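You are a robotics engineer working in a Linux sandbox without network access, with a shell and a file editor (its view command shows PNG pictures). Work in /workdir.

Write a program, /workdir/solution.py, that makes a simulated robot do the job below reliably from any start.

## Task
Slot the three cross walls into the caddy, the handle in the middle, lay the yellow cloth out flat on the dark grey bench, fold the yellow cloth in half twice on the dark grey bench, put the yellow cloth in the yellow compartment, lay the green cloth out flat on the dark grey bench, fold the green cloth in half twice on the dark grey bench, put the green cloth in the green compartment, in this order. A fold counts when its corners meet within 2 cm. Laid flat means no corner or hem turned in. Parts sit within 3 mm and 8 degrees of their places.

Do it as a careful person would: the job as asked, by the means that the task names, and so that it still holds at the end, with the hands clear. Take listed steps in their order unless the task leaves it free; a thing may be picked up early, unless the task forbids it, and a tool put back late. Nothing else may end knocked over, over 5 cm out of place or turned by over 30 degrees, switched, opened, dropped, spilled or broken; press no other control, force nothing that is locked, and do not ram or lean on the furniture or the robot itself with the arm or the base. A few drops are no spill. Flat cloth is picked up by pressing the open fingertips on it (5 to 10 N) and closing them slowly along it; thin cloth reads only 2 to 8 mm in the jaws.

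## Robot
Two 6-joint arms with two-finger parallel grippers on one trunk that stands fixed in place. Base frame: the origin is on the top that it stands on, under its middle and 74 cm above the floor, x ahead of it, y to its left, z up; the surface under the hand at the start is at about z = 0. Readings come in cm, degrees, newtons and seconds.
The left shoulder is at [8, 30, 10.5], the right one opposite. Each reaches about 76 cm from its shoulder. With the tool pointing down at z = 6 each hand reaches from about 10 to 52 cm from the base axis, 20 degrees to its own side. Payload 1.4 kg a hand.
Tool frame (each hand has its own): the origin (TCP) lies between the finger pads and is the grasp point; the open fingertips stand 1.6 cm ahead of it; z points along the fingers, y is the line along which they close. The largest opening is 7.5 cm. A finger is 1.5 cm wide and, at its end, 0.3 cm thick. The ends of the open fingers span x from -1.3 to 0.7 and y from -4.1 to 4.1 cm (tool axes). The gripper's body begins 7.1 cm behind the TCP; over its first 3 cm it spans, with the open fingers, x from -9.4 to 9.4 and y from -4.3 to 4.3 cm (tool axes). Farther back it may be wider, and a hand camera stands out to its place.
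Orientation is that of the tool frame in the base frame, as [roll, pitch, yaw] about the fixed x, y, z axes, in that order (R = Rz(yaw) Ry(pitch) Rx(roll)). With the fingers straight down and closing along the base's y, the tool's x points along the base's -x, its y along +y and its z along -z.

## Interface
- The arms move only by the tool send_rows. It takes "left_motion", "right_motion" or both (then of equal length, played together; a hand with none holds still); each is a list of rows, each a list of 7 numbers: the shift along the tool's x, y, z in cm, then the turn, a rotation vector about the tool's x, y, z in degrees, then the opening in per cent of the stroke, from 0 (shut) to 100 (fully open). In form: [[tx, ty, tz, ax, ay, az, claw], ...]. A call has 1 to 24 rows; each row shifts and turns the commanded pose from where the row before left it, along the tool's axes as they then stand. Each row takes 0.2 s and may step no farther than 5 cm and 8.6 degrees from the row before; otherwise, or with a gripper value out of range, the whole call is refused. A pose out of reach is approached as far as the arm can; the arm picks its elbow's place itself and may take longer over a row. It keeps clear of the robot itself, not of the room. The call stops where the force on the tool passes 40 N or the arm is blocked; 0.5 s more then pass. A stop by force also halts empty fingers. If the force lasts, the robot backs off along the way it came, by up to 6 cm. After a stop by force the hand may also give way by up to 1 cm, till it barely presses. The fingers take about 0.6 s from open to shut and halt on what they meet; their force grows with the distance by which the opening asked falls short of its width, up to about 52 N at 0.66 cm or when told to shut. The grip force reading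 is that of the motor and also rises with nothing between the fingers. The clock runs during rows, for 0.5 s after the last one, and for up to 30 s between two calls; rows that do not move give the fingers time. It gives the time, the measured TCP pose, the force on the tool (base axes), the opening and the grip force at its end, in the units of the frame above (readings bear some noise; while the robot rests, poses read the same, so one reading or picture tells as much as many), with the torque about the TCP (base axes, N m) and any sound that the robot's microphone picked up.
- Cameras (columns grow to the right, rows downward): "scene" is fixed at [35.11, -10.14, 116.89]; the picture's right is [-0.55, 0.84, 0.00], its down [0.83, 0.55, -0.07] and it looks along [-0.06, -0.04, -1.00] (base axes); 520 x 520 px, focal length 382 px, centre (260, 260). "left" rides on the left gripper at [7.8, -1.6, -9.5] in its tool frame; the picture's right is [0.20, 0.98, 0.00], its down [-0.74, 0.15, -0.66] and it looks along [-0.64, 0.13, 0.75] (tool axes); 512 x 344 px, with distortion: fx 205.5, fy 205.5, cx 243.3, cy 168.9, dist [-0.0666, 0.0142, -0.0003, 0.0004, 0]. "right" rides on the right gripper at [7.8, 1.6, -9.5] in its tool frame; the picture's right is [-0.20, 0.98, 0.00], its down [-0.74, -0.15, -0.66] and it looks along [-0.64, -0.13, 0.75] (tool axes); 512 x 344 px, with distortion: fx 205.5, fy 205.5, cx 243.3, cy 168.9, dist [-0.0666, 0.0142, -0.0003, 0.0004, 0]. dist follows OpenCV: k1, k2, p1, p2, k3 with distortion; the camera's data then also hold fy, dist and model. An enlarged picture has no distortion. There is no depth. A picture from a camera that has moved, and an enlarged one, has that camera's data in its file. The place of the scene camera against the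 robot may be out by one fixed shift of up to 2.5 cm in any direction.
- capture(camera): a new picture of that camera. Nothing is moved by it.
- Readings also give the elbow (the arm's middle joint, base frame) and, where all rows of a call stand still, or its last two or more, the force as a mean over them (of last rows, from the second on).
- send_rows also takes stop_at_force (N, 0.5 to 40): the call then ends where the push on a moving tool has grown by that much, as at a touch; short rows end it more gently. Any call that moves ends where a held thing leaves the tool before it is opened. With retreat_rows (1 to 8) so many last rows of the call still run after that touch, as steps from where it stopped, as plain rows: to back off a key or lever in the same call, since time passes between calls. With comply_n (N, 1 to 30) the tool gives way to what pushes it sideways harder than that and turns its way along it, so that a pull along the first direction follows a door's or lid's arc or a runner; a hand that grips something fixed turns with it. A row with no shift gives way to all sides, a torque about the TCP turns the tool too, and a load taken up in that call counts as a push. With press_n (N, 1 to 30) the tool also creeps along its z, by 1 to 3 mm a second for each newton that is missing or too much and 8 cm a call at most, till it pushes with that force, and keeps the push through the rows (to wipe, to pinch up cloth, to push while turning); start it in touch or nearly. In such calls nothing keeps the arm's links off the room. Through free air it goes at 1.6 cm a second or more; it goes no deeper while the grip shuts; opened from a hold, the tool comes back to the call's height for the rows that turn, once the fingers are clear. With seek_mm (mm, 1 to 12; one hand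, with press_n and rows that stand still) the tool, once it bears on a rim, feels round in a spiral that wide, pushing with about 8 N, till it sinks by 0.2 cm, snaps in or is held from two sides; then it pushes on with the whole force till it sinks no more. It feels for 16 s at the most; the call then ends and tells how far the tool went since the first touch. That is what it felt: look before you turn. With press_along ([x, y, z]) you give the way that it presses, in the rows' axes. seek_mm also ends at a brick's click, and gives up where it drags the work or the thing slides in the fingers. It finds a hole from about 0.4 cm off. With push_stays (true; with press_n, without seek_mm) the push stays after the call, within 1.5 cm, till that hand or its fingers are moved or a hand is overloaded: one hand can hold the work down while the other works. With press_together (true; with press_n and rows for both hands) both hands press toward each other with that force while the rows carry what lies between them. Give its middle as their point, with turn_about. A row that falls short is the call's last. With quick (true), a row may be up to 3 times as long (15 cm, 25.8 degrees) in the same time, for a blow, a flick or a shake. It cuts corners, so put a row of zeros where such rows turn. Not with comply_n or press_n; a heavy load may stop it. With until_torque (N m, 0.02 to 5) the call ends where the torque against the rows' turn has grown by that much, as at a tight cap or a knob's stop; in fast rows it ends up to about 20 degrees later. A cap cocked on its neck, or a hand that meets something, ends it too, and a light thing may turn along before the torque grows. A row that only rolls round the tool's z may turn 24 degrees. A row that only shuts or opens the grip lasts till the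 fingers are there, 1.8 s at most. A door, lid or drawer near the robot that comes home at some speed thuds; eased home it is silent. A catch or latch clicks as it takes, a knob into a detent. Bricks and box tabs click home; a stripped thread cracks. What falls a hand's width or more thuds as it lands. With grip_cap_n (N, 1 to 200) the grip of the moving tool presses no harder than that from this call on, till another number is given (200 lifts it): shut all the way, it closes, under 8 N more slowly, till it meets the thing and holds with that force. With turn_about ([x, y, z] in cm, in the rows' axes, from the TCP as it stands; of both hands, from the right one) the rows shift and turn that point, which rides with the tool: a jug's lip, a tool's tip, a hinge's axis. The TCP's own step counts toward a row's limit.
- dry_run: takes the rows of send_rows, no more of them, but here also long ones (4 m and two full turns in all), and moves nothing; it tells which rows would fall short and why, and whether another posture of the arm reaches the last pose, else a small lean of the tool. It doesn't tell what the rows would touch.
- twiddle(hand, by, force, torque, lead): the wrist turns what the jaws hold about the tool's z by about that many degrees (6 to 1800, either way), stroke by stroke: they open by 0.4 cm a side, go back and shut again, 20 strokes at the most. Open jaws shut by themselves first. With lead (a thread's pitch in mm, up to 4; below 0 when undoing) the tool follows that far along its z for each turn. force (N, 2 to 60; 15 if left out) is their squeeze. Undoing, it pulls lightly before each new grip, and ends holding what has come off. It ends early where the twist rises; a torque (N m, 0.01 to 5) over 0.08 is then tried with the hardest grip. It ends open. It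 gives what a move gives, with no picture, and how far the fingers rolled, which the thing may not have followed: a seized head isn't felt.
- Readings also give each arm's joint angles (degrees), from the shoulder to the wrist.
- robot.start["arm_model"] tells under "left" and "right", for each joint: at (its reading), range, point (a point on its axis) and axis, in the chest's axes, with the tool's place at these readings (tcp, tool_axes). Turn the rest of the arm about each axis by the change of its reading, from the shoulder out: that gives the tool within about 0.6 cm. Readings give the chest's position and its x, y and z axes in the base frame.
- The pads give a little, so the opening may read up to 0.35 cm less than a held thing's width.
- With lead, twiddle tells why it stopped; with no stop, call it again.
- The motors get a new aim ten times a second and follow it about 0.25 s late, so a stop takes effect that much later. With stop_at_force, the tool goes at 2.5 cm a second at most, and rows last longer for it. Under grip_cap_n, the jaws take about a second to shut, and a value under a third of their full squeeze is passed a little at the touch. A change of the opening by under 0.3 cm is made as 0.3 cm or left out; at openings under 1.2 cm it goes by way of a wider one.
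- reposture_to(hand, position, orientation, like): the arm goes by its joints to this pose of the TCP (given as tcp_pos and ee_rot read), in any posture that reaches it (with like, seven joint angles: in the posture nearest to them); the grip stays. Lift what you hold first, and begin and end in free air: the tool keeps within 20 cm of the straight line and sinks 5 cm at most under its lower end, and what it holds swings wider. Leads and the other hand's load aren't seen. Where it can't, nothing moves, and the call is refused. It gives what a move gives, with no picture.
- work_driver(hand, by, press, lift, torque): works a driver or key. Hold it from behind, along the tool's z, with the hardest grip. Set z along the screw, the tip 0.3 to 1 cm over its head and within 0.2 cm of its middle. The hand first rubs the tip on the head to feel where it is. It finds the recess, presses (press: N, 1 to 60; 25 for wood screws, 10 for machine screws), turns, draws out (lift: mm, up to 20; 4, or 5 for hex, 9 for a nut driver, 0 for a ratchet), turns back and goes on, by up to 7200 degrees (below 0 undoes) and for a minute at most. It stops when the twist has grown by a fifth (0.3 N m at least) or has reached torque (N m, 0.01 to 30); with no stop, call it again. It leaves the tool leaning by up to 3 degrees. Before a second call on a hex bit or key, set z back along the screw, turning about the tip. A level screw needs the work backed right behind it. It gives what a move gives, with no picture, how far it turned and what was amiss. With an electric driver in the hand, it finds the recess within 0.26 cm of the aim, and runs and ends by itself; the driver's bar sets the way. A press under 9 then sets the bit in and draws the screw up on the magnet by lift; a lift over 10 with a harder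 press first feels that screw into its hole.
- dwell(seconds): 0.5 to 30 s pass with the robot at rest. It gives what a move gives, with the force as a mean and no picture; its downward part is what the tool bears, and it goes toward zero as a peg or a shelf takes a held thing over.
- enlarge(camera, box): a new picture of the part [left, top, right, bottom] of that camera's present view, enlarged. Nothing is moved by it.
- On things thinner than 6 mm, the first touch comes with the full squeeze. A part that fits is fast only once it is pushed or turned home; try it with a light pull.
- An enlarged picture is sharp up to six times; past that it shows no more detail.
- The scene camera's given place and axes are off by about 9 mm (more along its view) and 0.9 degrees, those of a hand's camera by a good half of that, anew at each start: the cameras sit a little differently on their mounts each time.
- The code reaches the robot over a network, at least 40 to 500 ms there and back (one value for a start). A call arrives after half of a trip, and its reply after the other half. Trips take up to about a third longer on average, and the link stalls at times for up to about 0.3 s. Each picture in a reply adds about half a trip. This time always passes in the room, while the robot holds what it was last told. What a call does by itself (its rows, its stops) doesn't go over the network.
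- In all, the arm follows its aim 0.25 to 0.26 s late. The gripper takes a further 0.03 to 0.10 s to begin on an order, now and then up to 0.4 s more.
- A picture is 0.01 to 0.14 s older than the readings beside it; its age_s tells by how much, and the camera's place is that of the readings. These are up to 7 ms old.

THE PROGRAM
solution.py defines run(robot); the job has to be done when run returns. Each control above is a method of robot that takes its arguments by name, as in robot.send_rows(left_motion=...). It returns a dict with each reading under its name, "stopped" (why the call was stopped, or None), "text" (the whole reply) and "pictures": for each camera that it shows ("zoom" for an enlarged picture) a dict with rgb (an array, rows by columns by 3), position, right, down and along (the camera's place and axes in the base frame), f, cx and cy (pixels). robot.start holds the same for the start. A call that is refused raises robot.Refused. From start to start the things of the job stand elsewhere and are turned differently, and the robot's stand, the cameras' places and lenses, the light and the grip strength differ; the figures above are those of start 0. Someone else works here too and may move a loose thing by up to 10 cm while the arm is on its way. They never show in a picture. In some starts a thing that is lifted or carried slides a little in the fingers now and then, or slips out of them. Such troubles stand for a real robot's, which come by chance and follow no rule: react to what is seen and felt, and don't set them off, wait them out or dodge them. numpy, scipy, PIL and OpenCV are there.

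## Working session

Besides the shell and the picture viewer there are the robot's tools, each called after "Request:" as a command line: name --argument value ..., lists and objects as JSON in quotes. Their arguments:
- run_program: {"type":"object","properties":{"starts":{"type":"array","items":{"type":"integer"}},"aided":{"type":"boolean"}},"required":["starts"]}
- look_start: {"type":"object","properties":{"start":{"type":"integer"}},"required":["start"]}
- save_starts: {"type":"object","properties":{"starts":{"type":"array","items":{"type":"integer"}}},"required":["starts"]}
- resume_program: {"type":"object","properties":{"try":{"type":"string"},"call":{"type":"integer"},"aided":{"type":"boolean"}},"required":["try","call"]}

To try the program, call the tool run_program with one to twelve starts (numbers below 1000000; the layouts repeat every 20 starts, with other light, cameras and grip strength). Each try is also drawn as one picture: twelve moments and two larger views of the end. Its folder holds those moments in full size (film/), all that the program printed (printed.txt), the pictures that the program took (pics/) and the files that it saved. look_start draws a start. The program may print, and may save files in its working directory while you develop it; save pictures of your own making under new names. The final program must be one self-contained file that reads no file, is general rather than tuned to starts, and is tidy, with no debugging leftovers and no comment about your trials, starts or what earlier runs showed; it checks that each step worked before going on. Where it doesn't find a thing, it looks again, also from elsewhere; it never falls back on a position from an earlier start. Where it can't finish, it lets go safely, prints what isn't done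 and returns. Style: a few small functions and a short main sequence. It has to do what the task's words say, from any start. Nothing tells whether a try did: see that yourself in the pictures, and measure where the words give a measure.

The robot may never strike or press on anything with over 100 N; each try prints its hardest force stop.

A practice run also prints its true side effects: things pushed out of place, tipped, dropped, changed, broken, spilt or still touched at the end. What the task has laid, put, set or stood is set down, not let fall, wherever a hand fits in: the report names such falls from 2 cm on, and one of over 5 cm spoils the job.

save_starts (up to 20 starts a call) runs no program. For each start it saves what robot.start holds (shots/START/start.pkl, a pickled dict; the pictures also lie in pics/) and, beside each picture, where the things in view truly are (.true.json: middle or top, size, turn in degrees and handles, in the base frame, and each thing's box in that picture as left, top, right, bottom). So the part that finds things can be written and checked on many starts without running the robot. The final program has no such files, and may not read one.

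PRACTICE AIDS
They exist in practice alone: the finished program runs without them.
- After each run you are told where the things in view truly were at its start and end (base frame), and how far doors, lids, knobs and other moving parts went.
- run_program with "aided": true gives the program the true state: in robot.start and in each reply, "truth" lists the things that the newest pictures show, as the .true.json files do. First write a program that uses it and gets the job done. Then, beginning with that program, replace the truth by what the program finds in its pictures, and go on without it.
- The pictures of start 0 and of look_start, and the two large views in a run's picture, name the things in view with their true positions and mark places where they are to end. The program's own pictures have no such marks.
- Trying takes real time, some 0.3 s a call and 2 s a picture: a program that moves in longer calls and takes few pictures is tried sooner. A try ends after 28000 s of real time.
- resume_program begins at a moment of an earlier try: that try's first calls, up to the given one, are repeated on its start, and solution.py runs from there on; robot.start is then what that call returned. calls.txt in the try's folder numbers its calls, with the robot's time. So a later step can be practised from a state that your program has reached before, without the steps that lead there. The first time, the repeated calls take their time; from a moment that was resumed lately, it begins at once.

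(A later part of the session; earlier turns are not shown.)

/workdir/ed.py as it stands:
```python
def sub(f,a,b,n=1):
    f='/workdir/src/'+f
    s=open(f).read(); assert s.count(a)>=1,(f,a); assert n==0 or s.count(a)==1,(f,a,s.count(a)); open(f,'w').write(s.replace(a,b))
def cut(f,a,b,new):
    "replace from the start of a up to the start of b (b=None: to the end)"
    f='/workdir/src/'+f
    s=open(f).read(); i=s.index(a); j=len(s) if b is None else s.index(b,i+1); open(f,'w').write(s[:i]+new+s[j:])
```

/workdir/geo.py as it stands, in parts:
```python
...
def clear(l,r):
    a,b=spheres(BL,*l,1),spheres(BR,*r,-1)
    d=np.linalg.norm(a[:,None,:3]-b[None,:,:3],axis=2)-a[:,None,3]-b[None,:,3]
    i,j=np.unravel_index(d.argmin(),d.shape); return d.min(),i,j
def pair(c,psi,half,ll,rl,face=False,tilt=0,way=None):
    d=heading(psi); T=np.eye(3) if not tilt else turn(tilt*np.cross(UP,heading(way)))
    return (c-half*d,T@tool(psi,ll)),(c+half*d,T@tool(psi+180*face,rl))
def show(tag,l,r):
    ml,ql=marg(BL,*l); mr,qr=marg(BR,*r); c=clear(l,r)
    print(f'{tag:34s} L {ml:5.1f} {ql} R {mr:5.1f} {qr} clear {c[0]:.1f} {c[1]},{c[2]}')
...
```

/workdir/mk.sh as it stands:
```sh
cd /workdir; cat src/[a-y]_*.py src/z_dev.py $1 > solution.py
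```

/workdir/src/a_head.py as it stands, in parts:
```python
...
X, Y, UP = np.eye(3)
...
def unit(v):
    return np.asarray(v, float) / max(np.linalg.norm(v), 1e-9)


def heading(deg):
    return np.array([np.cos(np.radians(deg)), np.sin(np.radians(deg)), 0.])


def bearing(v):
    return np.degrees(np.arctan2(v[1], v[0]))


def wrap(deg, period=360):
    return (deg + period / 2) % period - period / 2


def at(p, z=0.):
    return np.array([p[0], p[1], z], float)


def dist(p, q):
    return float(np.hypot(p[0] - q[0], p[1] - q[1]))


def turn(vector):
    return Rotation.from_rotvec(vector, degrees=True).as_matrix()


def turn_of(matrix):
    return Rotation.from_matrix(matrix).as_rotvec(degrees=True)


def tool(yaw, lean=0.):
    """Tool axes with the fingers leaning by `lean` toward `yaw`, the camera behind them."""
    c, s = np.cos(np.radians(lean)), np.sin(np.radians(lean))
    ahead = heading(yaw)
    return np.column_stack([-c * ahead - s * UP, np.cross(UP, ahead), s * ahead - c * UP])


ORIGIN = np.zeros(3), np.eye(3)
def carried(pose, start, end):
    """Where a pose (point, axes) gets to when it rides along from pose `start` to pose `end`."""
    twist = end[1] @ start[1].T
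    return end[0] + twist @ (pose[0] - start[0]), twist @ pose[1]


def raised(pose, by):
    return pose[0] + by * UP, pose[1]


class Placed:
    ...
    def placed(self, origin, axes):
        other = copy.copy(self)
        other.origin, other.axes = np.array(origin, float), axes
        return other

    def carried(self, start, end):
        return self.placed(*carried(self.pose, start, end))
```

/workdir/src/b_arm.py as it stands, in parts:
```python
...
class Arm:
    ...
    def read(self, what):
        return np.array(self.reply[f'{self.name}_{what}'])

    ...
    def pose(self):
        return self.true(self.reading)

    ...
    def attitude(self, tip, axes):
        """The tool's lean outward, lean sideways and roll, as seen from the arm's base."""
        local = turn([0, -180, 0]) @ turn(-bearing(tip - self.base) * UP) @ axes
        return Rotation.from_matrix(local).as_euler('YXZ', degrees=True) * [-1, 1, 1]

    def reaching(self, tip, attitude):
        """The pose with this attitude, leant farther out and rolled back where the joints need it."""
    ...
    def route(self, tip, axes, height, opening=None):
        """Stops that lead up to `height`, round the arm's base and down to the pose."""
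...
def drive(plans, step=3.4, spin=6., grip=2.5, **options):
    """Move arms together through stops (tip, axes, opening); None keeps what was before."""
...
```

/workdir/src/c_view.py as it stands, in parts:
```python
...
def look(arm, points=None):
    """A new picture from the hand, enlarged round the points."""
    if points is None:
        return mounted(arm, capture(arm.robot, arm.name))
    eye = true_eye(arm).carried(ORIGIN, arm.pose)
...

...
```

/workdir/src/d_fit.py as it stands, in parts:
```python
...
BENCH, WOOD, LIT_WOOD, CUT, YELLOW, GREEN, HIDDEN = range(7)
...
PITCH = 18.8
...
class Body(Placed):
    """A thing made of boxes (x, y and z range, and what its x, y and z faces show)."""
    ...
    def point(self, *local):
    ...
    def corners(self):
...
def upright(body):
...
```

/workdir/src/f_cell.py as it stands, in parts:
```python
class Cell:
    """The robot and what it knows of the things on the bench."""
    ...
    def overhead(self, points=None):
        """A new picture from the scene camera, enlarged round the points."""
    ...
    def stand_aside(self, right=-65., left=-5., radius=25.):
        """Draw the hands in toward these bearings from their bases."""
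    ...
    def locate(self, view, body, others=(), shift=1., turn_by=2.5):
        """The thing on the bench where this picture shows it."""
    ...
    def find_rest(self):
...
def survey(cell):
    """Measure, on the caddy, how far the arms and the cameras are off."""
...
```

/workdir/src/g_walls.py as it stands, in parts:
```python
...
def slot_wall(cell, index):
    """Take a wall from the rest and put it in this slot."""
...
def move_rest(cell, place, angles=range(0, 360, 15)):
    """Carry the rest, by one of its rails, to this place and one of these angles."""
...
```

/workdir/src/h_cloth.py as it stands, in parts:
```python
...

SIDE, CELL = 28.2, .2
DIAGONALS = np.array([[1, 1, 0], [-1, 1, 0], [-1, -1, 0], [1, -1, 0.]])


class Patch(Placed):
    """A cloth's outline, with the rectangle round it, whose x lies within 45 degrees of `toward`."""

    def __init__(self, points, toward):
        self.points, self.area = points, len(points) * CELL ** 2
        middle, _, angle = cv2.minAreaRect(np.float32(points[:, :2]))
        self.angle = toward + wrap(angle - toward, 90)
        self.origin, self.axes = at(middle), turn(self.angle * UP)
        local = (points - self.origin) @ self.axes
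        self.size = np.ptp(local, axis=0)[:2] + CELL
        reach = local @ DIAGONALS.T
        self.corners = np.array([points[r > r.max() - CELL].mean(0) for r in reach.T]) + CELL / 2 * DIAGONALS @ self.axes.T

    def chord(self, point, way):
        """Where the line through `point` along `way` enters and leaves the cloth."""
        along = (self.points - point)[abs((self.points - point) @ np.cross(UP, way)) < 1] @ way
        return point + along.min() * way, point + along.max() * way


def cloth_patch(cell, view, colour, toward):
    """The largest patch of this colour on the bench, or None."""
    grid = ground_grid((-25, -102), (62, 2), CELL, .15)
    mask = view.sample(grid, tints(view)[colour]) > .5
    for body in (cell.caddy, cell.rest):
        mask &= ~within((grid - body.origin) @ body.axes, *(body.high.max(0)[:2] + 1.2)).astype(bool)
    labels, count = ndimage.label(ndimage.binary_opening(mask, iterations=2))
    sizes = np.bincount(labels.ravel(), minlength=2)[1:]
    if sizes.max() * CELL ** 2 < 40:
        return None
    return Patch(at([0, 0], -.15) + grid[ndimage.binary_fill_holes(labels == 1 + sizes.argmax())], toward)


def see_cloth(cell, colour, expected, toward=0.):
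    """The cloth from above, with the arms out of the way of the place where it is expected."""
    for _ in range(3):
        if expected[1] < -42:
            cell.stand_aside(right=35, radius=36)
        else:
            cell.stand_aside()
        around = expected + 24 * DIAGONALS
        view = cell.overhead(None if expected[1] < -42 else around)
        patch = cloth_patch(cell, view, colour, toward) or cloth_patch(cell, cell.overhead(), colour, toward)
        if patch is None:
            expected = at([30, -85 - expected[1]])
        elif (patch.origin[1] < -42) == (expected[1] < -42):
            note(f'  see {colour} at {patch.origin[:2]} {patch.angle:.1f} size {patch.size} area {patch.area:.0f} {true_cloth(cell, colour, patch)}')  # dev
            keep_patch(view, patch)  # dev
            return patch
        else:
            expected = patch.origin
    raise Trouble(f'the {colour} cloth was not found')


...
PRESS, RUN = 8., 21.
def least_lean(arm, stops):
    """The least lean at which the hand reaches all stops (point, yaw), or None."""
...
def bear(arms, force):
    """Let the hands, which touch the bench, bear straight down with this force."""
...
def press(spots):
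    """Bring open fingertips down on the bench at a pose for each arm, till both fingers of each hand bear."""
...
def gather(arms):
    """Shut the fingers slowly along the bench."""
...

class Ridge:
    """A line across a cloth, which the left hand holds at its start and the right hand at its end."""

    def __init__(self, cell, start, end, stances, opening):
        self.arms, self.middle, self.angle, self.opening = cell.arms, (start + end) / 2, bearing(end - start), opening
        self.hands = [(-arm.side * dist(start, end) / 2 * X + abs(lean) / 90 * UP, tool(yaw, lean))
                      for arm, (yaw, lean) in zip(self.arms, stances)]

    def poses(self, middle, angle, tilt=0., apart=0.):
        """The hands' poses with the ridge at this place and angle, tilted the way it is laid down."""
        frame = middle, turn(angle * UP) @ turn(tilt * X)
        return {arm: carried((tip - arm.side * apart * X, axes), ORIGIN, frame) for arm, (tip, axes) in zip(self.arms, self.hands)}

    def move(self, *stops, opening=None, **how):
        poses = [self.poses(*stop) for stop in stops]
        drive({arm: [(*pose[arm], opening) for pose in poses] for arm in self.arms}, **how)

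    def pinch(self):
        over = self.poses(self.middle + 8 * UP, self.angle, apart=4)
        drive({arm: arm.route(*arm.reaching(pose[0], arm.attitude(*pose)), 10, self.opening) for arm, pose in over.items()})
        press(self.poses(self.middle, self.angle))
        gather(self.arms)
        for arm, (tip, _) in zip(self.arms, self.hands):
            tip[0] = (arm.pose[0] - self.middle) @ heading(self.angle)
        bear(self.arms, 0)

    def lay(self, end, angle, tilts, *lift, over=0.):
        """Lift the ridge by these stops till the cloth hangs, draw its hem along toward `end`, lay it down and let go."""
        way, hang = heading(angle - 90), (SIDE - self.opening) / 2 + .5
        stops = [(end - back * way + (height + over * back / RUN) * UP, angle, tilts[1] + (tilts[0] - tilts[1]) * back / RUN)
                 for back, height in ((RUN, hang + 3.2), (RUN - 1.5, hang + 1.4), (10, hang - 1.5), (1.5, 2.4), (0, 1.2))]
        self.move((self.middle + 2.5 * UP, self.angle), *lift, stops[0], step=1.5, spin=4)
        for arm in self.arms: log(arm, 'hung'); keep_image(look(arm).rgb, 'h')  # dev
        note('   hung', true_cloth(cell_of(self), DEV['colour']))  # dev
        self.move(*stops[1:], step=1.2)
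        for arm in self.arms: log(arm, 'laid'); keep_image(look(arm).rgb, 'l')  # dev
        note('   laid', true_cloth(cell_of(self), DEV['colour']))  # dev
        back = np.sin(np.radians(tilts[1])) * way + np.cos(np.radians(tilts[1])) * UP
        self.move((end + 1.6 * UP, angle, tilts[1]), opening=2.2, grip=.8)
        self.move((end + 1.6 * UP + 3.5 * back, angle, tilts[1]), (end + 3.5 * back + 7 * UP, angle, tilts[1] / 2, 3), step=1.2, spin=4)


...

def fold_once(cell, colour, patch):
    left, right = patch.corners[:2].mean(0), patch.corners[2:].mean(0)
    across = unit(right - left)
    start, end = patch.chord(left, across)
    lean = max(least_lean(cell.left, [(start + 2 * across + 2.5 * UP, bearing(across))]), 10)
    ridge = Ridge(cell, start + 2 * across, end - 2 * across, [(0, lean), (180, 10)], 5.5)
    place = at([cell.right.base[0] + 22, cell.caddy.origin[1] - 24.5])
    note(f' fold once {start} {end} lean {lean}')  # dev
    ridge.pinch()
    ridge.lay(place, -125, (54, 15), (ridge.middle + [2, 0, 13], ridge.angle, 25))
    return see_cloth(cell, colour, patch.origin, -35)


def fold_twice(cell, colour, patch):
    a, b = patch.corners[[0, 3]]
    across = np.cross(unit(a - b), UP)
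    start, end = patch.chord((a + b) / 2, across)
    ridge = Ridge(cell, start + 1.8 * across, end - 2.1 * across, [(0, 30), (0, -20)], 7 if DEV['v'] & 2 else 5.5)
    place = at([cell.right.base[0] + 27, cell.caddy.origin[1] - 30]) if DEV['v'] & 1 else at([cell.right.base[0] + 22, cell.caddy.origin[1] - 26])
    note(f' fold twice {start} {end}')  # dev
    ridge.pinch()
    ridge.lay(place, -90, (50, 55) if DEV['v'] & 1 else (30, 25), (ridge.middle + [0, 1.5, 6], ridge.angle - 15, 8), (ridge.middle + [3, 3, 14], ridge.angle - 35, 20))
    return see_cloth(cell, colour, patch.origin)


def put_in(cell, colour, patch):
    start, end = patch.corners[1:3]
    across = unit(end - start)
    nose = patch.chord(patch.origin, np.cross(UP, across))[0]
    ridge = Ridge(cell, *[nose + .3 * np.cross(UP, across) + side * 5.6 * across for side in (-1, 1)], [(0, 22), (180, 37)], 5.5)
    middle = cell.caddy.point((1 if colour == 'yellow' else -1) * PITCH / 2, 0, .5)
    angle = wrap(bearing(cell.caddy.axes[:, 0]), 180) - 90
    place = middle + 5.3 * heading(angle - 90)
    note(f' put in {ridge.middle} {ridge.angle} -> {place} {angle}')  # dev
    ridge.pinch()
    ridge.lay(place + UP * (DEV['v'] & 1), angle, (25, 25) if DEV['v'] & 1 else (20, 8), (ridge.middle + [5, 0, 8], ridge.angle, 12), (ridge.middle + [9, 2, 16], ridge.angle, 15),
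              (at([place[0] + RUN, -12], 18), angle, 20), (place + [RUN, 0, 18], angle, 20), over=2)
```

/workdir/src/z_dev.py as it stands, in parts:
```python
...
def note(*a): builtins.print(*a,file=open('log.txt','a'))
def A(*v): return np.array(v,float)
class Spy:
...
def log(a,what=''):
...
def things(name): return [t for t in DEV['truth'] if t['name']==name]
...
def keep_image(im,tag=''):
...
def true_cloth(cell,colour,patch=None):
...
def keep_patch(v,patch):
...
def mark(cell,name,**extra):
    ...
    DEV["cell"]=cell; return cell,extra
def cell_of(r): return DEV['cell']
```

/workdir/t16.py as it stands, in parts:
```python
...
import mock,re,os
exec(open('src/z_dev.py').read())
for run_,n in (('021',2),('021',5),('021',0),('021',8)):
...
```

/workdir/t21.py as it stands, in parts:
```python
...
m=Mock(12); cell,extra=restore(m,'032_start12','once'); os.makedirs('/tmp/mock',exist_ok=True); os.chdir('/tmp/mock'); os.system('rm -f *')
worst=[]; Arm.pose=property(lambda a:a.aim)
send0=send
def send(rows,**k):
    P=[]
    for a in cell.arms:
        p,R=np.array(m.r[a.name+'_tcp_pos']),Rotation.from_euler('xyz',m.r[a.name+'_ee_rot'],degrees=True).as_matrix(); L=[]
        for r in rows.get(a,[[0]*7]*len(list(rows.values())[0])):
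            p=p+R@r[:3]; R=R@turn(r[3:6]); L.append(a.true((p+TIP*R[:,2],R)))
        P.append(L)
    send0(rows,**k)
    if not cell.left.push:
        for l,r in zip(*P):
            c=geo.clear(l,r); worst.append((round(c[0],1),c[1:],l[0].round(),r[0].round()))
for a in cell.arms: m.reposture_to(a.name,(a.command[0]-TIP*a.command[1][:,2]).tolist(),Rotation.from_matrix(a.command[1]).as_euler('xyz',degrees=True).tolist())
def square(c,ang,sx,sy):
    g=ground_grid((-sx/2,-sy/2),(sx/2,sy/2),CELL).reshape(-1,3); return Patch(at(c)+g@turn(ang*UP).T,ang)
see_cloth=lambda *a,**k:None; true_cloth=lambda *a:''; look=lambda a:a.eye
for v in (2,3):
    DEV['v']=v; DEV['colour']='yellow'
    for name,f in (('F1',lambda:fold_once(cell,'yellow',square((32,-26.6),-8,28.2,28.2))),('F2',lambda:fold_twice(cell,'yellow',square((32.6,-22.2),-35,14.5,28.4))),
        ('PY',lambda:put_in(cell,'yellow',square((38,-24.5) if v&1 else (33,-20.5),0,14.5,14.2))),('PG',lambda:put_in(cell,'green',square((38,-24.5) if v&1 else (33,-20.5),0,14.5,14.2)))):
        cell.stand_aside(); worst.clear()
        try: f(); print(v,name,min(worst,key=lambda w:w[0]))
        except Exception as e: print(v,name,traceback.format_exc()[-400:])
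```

View /workdir/v/m.png

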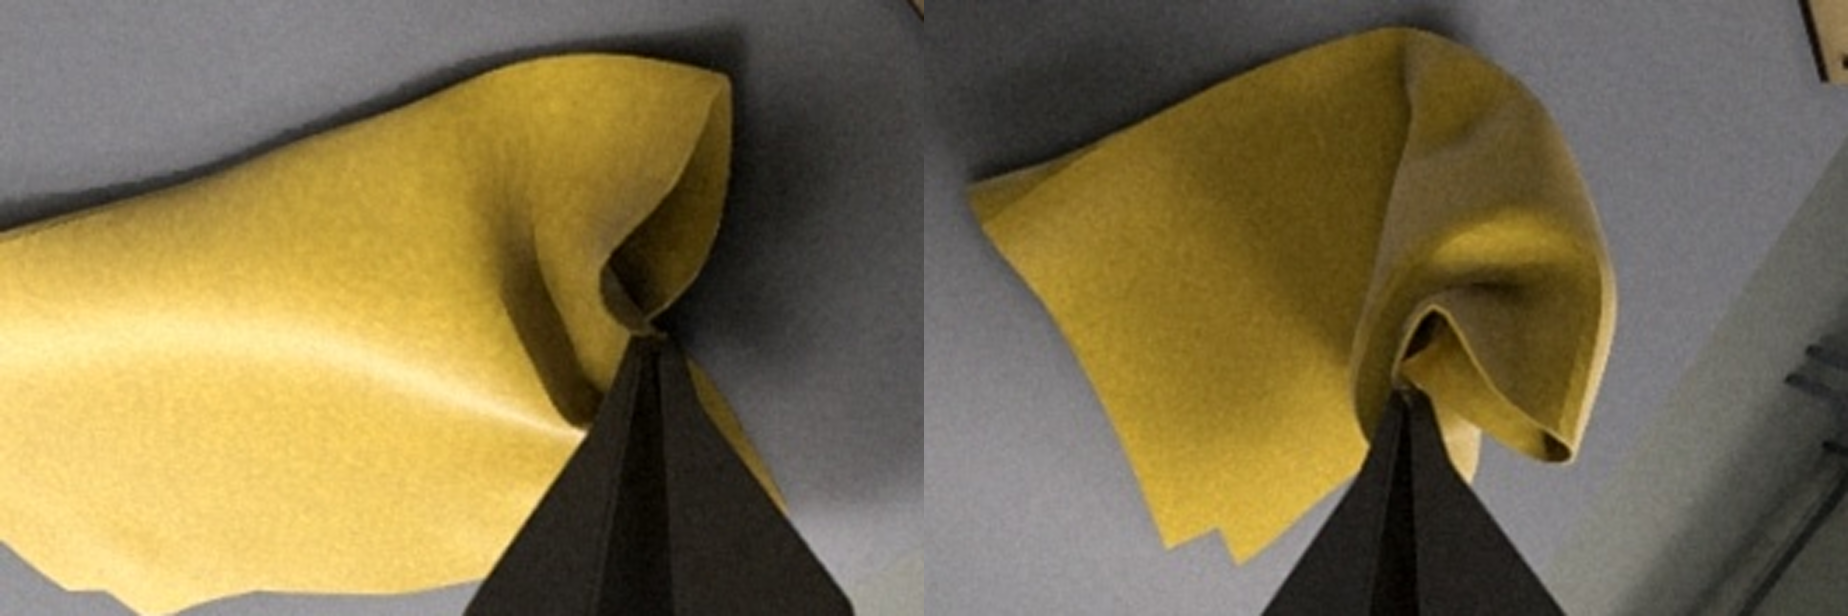

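```bash
cd /workdir; PYTHONPATH=. python3 - <<'E'
from ed import *
sub('h_cloth.py','''    def chord(self''','''    def sheet(self, colour, size):
        """A model of the cloth, if it is a rectangle of this size."""
        return Body([((-size[0] / 2, size[0] / 2), (-size[1] / 2, size[1] / 2), (0, .02), (SHADES[colour],) * 3)]).placed(
            self.origin + .2 * UP, self.axes)

    def chord(self''')
sub('h_cloth.py',"SIDE, CELL = 28.2, .2\n","SIDE, CELL = 28.2, .2\nSHADES = {'yellow': YELLOW, 'green': GREEN}\n")
cut('h_cloth.py','class Ridge:','    def poses','''class Ridge:
    """A line across a cloth, which the left hand holds at its start and the right hand at its end."""

    def __init__(self, cell, sheet, start, end, stances, opening):
        start, end = at(sheet.point(*start, 0)), at(sheet.point(*end, 0))
        self.cell, self.arms, self.sheet, self.opening = cell, cell.arms, sheet, opening
        self.middle, self.angle = (start + end) / 2, bearing(end - start)
        self.hands = [(-arm.side * dist(start, end) / 2 * X + abs(lean) / 90 * UP, tool(yaw, lean))
                      for arm, (yaw, lean) in zip(self.arms, stances)]

''')
cut('h_cloth.py','    def pinch(self)','    def lay(','''    def pinch(self):
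        """Gather the cloth up along the line, each hand where its own camera shows the place."""
        cell, spots = self.cell, self.poses(self.middle, self.angle)
        over = self.poses(self.middle + 8 * UP, self.angle, apart=4)
        drive({arm: arm.route(*arm.reaching(pose[0], arm.attitude(*pose)), 10, self.opening) for arm, pose in over.items()})
        self.move((self.middle + 5 * UP, self.angle))
        for arm, (tip, axes) in spots.items():
            seen = cell.locate(look(arm), self.sheet, [cell.caddy, cell.rest], .6, 1.5)
            spots[arm] = at(carried((tip, axes), self.sheet.pose, seen.pose)[0], tip[2]), turn(turn_of(seen.axes @ self.sheet.axes.T) * UP) @ axes
        rec('plan', self, spots=[p[0] for p in spots.values()])  # dev
        press(spots)
        rec('pressed', self)  # dev
        gather(self.arms)
        rec('gathered', self, True)  # dev
        frame = self.middle, turn(self.angle * UP)
        self.hands = [carried((at(arm.pose[0], tip[2]), axes), frame, ORIGIN) for arm, (tip, axes) in spots.items()]
        bear(self.arms, 0)

''')
sub('h_cloth.py',"""        self.move((self.middle + 2.5 * UP, self.angle), *lift, stops[0], step=1.5, spin=4)
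        for arm in self.arms: log(arm, 'hung'); keep_image(look(arm).rgb, 'h')  # dev
        note('   hung', true_cloth(cell_of(self), DEV['colour']))  # dev
""","""        self.move((self.middle + 2.5 * UP, self.angle), step=1.5)
        rec('raised', self, True)  # dev
        self.move(*lift, stops[0], step=1.5, spin=4)
        rec('hung', self, True)  # dev
""")
sub('h_cloth.py',"""        for arm in self.arms: log(arm, 'laid'); keep_image(look(arm).rgb, 'l')  # dev
        note('   laid', true_cloth(cell_of(self), DEV['colour']))  # dev
""","""        rec('laid', self, True)  # dev
""")
cut('h_cloth.py','def fold_once',None,'''def fold_once(cell, colour, patch):
    sheet = upright(cell.locate(patch.view, patch.sheet(colour, (SIDE, SIDE)), [cell.caddy, cell.rest], .5, 1.5))
    sheet = sheet.placed(*raised(sheet.pose, .2))
    lean = max(least_lean(cell.left, [(sheet.point(0, SIDE / 2 - 2, 2.5), patch.angle - 90)]), 10)
    ridge = Ridge(cell, sheet, (0, SIDE / 2 - 2), (0, 2 - SIDE / 2), [(0, lean), (180, 10)], 6.5 if DEV['v'] & 2 else 5.5)
    place = at([cell.right.base[0] + 22.5, cell.caddy.origin[1] - 24.5])
    note(f' fold once lean {lean}')  # dev
    ridge.pinch()
    ridge.lay(place, -121, (54, 15), (ridge.middle + [2, 0, 13], ridge.angle, 25))
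    return see_cloth(cell, colour, patch.origin, -31)


def fold_twice(cell, colour, patch):
    half = patch.size[0] / 2 - .2
    sheet = upright(cell.locate(patch.view, patch.sheet(colour, (2 * half, SIDE)), [cell.caddy, cell.rest], .5, 1.5))
    sheet = sheet.placed(*raised(sheet.pose, .3))
    ridge = Ridge(cell, sheet, (1.8 - half, 0), (half - 2.3, 0), [(0, 30), (0, -20)], 6.5 if DEV['v'] & 2 else 5.5)
    place = at([cell.right.base[0] + 27, cell.caddy.origin[1] - 30]) if DEV['v'] & 1 else at([cell.right.base[0] + 22, cell.caddy.origin[1] - 26])
    ridge.pinch()
    ridge.lay(place, -90, (50, 55) if DEV['v'] & 1 else (30, 25), (ridge.middle + [0, 1.5, 6], ridge.angle - 15, 8), (ridge.middle + [3, 3, 14], ridge.angle - 35, 20))
    return see_cloth(cell, colour, patch.origin)


def put_in(cell, colour, patch):
    start, end = patch.corners[1:3]
    across = unit(end - start)
    nose = patch.chord(patch.origin, np.cross(UP, across))[0]
    sheet = patch.sheet(colour, patch.size - .4)
    ends = [((nose + .3 * np.cross(UP, across) + side * 5.6 * across - sheet.origin) @ sheet.axes)[:2] for side in (-1, 1)]
    ridge = Ridge(cell, sheet, *ends, [(0, 22), (180, 37)], 5.5)
    middle = cell.caddy.point((1 if colour == 'yellow' else -1) * PITCH / 2, 0, .5)
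    angle = wrap(bearing(cell.caddy.axes[:, 0]), 180) - 90
    place = middle + 5.3 * heading(angle - 90)
    note(f' put in {ridge.middle} {ridge.angle} -> {place} {angle}')  # dev
    ridge.pinch()
    ridge.lay(place + UP * (DEV['v'] & 1), angle, (25, 25) if DEV['v'] & 1 else (20, 8), (ridge.middle + [5, 0, 8], ridge.angle, 12), (ridge.middle + [9, 2, 16], ridge.angle, 15),
              (at([place[0] + RUN, -12], 18), angle, 20), (place + [RUN, 0, 18], angle, 20), over=2)
''')
sub('h_cloth.py',"def __init__(self, points, toward):\n        self.points, self.area = points, len(points) * CELL ** 2","def __init__(self, view, points, toward):\n        self.view, self.points, self.area = view, points, len(points) * CELL ** 2")
sub('h_cloth.py',"return Patch(at([0, 0], -.15)","return Patch(view, at([0, 0], -.15)")
sub('h_cloth.py',"            keep_patch(view, patch)  # dev\n","            keep_patch(view, patch); rec('see')  # dev\n")
sub('z_dev.py',"def cell_of(r): return DEV['cell']","""def true_corners(cell,colour):
    T=things(colour+' cloth'); C=things('cloth caddy') or [DEV.get('cad')]
    if not T: return None
    c=DEV['cad']=C[0]
    return np.array([carried((A(*p),np.eye(3)),(at(c['centre']),turn(wrap(c['yaw']-90,180)*UP)),cell.caddy.pose)[0] for p in T[0]['own_corners']])
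def rec(tag,ridge=None,shot=False,**k):
    import json
    cell=DEV['cell']
    if shot:
        for a in cell.arms: keep_image(look(a).rgb,tag[0]+a.name[0])
        if not things(DEV['colour']+' cloth'): cell.overhead()
    d=dict(tag=tag,stage=DEV.get('stage'),colour=DEV['colour'],v=DEV['v'],n=DEV['n'],P=true_corners(cell,DEV['colour']),tips=[a.pose[0] for a in cell.arms],w=[a.width for a in cell.arms],**k)
    if ridge: d.update(middle=ridge.middle,angle=ridge.angle,opening=ridge.opening)
    open('rec.jsonl','a').write(json.dumps(d,default=lambda o:np.round(o,2).tolist())+'\\n')""")
E
cat > e17.py <<'E'
def run(robot):
    cell=DEV['cell']=Cell(Spy(robot))
    DEV['v']=int(robot.start['pictures']['scene']['rgb'].astype(int).sum())%4; note('VARIANT',DEV['v'])
    try:
        survey(cell); cell.find_rest()
        for index in (0,1,-1): mark(cell,f'wall{index}'); slot_wall(cell,index)
        cell.home=cell.rest.pose; mark(cell,'rest')
        move_rest(cell,A(11,cell.caddy.origin[1]-18,0))
        for colour in ('yellow','green'):
            DEV['colour']=colour; mark(cell,colour); p=None
            for stage,f in (('flat',lay_flat),('once',fold_once),('twice',fold_twice),('in',put_in)):
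                DEV['stage']=stage; p=f(cell,colour,*([p] if p else [])); mark(cell,colour+stage,p=p)
            cell.stand_aside(); keep_image(cell.overhead(cell.caddy.corners()).rgb,'e'); note('END',true_cloth(cell,colour)); rec('see')
            DEV['v']^=3
    except Exception: note(traceback.format_exc())
E
python3 - <<'E'
s=open('/workdir/t21.py').read()
s=s.replace("worst.append((round(c[0],1),c[1:],l[0].round(),r[0].round()))","worst.append((round(c[0],1),c[1:],l[0].round(),r[0].round())); L=cell.right.eye.carried(ORIGIN,r).origin; lens.append(round(dist(L,cell.right.base),1)+(L[2]>24)*20)")
s=s.replace("worst=[];","lens=[]; worst=[];").replace("worst.clear()","worst.clear(); lens.clear()").replace("key=lambda w:w[0]))","key=lambda w:w[0]),'lens',min(lens))")
s=s.replace("return Patch(at(c)","return Patch(None,at(c)").replace("look=lambda a:a.eye","look=lambda a:a.eye; rec=lambda *a,**k:None; Cell.locate=lambda s,v,b,*a:b").replace("square((32.6,-22.2),-35","square((33.3,-22),-31")
open('/workdir/t21.py','w').write(s)
E
python3 t21.py
```

```text
2 F1 (np.float64(9.7), (np.int64(30), np.int64(36)), array([ 34., -15.,   5.]), array([ 30., -38.,   5.])) lens 8.5
2 F2 (np.float64(0.7), (np.int64(22), np.int64(12)), array([ 29., -20.,   5.]), array([ 37., -25.,   4.])) lens 18.1
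2 PY (np.float64(1.8), (np.int64(30), np.int64(36)), array([ 26., -16.,   5.]), array([ 26., -26.,   5.])) lens 15.0
2 PG (np.float64(1.6), (np.int64(22), np.int64(22)), array([12., 11.,  2.]), array([12., -0.,  2.])) lens 14.3
3 F1 (np.float64(9.7), (np.int64(30), np.int64(36)), array([ 34., -15.,   5.]), array([ 30., -38.,   5.])) lens 8.5
3 F2 (np.float64(0.7), (np.int64(22), np.int64(12)), array([ 29., -20.,   5.]), array([ 37., -25.,   4.])) lens 14.5
3 PY (np.float64(2.1), (np.int64(30), np.int64(36)), array([ 31., -19.,   3.]), array([ 31., -30.,   3.])) lens 16.1
3 PG (np.float64(1.4), (np.int64(22), np.int64(22)), array([16., 11.,  7.]), array([16., -0.,  7.])) lens 14.0
```

```bash
cd /workdir; sed -i "s/'lens',min(lens))/'lens',min(lens),np.array(lens[-22:]) if name=='F1' else '')/" t21.py; python3 t21.py | head -1
```

```text
2 F1 (np.float64(9.7), (np.int64(30), np.int64(36)), array([ 34., -15.,   5.]), array([ 30., -38.,   5.])) lens 8.5 [14.3 13.6 13.  12.3 11.7 11.1 10.5 10.   9.4  8.9  9.1  9.3  9.3  9.1  8.8  8.5  8.9  9.2  9.5  9.8 10.1 10.5]
```

```bash
cd /workdir; PYTHONPATH=. python3 - <<'E'
from ed import *
sub('h_cloth.py',"cell.right.base[0] + 22.5, cell.caddy.origin[1] - 24.5","cell.right.base[0] + 23.8, cell.caddy.origin[1] - 24.5")
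sub('h_cloth.py',"ridge.lay(place, -121, (54, 15)","ridge.lay(place, -121, (54, 12)")
E
sed -i 's/square((33.3,-22),-31/square((34.6,-22),-31/' t21.py; python3 t21.py; bash mk.sh e17.py; python3 mock.py 8 300
```

```text
2 F1 (np.float64(9.7), (np.int64(30), np.int64(36)), array([ 34., -15.,   5.]), array([ 30., -38.,   5.])) lens 10.2 [15.6 15.  14.4 13.7 13.2 12.6 12.  11.4 10.9 10.5 10.7 10.9 10.9 10.7 10.5 10.2 10.6 10.8 11.  11.3 11.5 11.8]
2 F2 (np.float64(0.6), (np.int64(22), np.int64(12)), array([ 30., -20.,   5.]), array([ 38., -25.,   4.])) lens 18.1 
2 PY (np.float64(1.8), (np.int64(30), np.int64(36)), array([ 26., -16.,   5.]), array([ 26., -26.,   5.])) lens 15.0 
2 PG (np.float64(1.6), (np.int64(22), np.int64(22)), array([12., 11.,  2.]), array([12., -0.,  2.])) lens 14.3 
3 F1 (np.float64(9.7), (np.int64(30), np.int64(36)), array([ 34., -15.,   5.]), array([ 30., -38.,   5.])) lens 10.2 [15.6 15.  14.4 13.7 13.2 12.6 12.  11.4 10.9 10.5 10.7 10.9 10.9 10.7 10.5 10.2 10.6 10.8 11.  11.3 11.5 11.8]
3 F2 (np.float64(0.6), (np.int64(22), np.int64(12)), array([ 30., -20.,   5.]), array([ 38., -25.,   4.])) lens 14.5 
3 PY (np.float64(2.1), (np.int64(30), np.int64(36)), array([ 31., -19.,   3.]), array([ 31., -30.,   3.])) lens 16.1 
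3 PG (np.float64(1.4), (np.int64(22), np.int64(22)), array([16., 11.,  7.]), array([16., -0.,  7.])) lens 14.0 
 0.2] w=0.4
  slid r t=308.0 c=195 real=9 tip=[ 30.41 -17.13  -0.49] d=[-0.01 -0.03 -0.49] dR=[-0.9  0.8 -0.5] F=[-0.3  0.2  0.2] w=0.4
Traceback (most recent call last):
  File "<string>", line 1332, in run
  File "<string>", line 1195, in lay_flat
Trouble: the yellow cloth could not be laid flat
```

```bash
cd /workdir; PYTHONPATH=. python3 - <<'E'
from ed import *
sub('h_cloth.py',"self.move((self.middle + 5 * UP, self.angle))","self.move((self.middle + 5 * UP, self.angle, 0, 1.5))")
E
python3 - <<'E'
from geo import *
for c in ((32.6,-22.2,-35),(34.6,-22,-31),(34.6,-22,-38),(32,-22,-45),(32,-22,-55)):
  for z in (0,2.5,5):
    show(f'{c} z{z}',*pair(A(c[0],c[1],z),c[2],5.1,30,-20))
for c in ((32,-22,-60),(32,-22,-75),(32,-22,-90)):
  for z in (0,5):
    show(f'face {c} z{z}',*pair(A(c[0],c[1],z),c[2],5.1,28,30,True))
E
python3 t21.py | grep F2;  bash mk.sh e17.py
```

```text
(32.6, -22.2, -35) z0              L  40.8 [-68.6  47.6  64.6  42.2  16.1 -30. ] R  15.6 [-1.6 36.9 87.6 72.4 10.9 31.8] clear 2.1 33,27
(32.6, -22.2, -35) z2.5            L  36.4 [-68.6  46.8  60.1  47.4  16.1 -30. ] R  10.7 [-1.6 35.1 84.5 77.3 10.9 31.8] clear 2.1 33,27
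(32.6, -22.2, -35) z5              L  30.8 [-68.6  46.8  54.5  53.   16.1 -30. ] R   5.7 [-1.6 33.8 80.9 82.3 10.9 31.8] clear 2.1 33,27
(34.6, -22, -31) z0                L  35.2 [-67.1  50.6  59.   45.4  17.1 -32.3] R  11.1 [ 0.  42.7 77.7 76.9 10.2 29.5] clear 2.1 33,27
(34.6, -22, -31) z2.5              L  30.3 [-67.1  50.2  54.1  50.7  17.1 -32.3] R   6.3 [ 0.  41.2 74.4 81.7 10.2 29.5] clear 1.6 22,8
(34.6, -22, -31) z5                L  23.9 [-67.1  50.6  47.7  56.8  17.1 -32.3] R   1.3 [ 0.  40.1 70.4 86.7 10.2 29.5] clear 0.6 22,11
(34.6, -22, -38) z0                L  40.2 [-65.9  48.   63.9  41.   13.5 -24.6] R  13.8 [-2.1 40.1 82.2 74.2 11.6 34.2] clear 2.1 33,27
(34.6, -22, -38) z2.5              L  35.7 [-65.9  47.3  59.5  46.2  13.5 -24.6] R   9.0 [-2.1 38.4 79.  79.  11.6 34.2] clear 2.1 33,27
(34.6, -22, -38) z5                L  30.1 [-65.9  47.3  53.8  51.8  13.5 -24.6] R   4.0 [-2.1 37.2 75.2 84.  11.6 34.2] clear 2.1 33,27
(32, -22, -45) z0                  L  48.1 [-67.3  43.6  71.9  36.4  11.  -19.6] R  20.0 [-4.5 31.9 95.6 68.  12.8 38.7] clear 2.1 33,27
(32, -22, -45) z2.5                L  44.2 [-67.3  42.5  67.9  41.4  11.  -19.6] R  15.1 [-4.5 29.9 92.7 72.9 12.8 38.7] clear 2.1 33,27
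(32, -22, -45) z5                  L  39.3 [-67.3  42.   63.1  46.8  11.  -19.6] R  10.0 [-4.5 28.3 89.2 78.  12.8 38.7] clear 2.1 33,27
(32, -22, -55) z0                  L  51.1 [-65.3  42.   74.9  33.5   5.1  -8.9] R  23.9 [ -7.6  27.7 102.   64.1  14.6  45.6] clear 2.1 33,27
(32, -22, -55) z2.5                L  47.3 [-65.3  40.8  71.1  38.5   5.1  -8.9] R  18.8 [-7.6 25.6 99.1 69.2 14.6 45.6] clear 2.1 33,27
(32, -22, -55) z5                  L  42.7 [-65.3  40.2  66.5  43.8   5.1  -8.9] R  13.6 [-7.6 23.9 95.6 74.4 14.6 45.6] clear 2.1 33,27
face (32, -22, -60) z0             L  47.7 [-64.1  43.5  71.5  37.    1.9  -3.6] R  -7.7 [  -1.9   18.6  109.6   68.7   25.1 -125.7] clear 1.2 30,36
face (32, -22, -60) z5             L  38.8 [-64.1  42.1  62.5  47.4   1.9  -3.6] R  -7.7 [  -1.9   15.1  102.3   79.6   25.1 -125.7] clear 1.2 30,36
face (32, -22, -75) z0             L  46.4 [-61.1  44.3  70.2  38.3  -6.5  12.3] R   6.2 [  -4.1   12.   117.8   60.9   28.2 -111.8] clear 1.2 30,36
face (32, -22, -75) z5             L  37.2 [-61.1  43.   61.   48.7  -6.5  12.3] R   6.2 [  -4.1    8.1  110.3   72.3   28.2 -111.8] clear 1.2 30,36
face (32, -22, -90) z0             L  39.9 [-58.4  47.7  63.7  44.2 -14.2  28.5] R  21.9 [ -5.3   4.4 126.3  52.3  29.9 -96.1] clear 1.2 30,36
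face (32, -22, -90) z5             L  29.5 [-58.4  47.2  53.3  55.2 -14.2  28.5] R  21.9 [ -5.3   0.3 118.5  64.3  29.9 -96.1] clear 1.2 30,36
2 F2 (np.float64(1.0), (np.int64(33), np.int64(27)), array([ 32., -16.,  11.]), array([ 38., -24.,   9.])) lens 18.1 
3 F2 (np.float64(1.0), (np.int64(33), np.int64(27)), array([ 32., -16.,  11.]), array([ 38., -24.,   9.])) lens 14.5 
```

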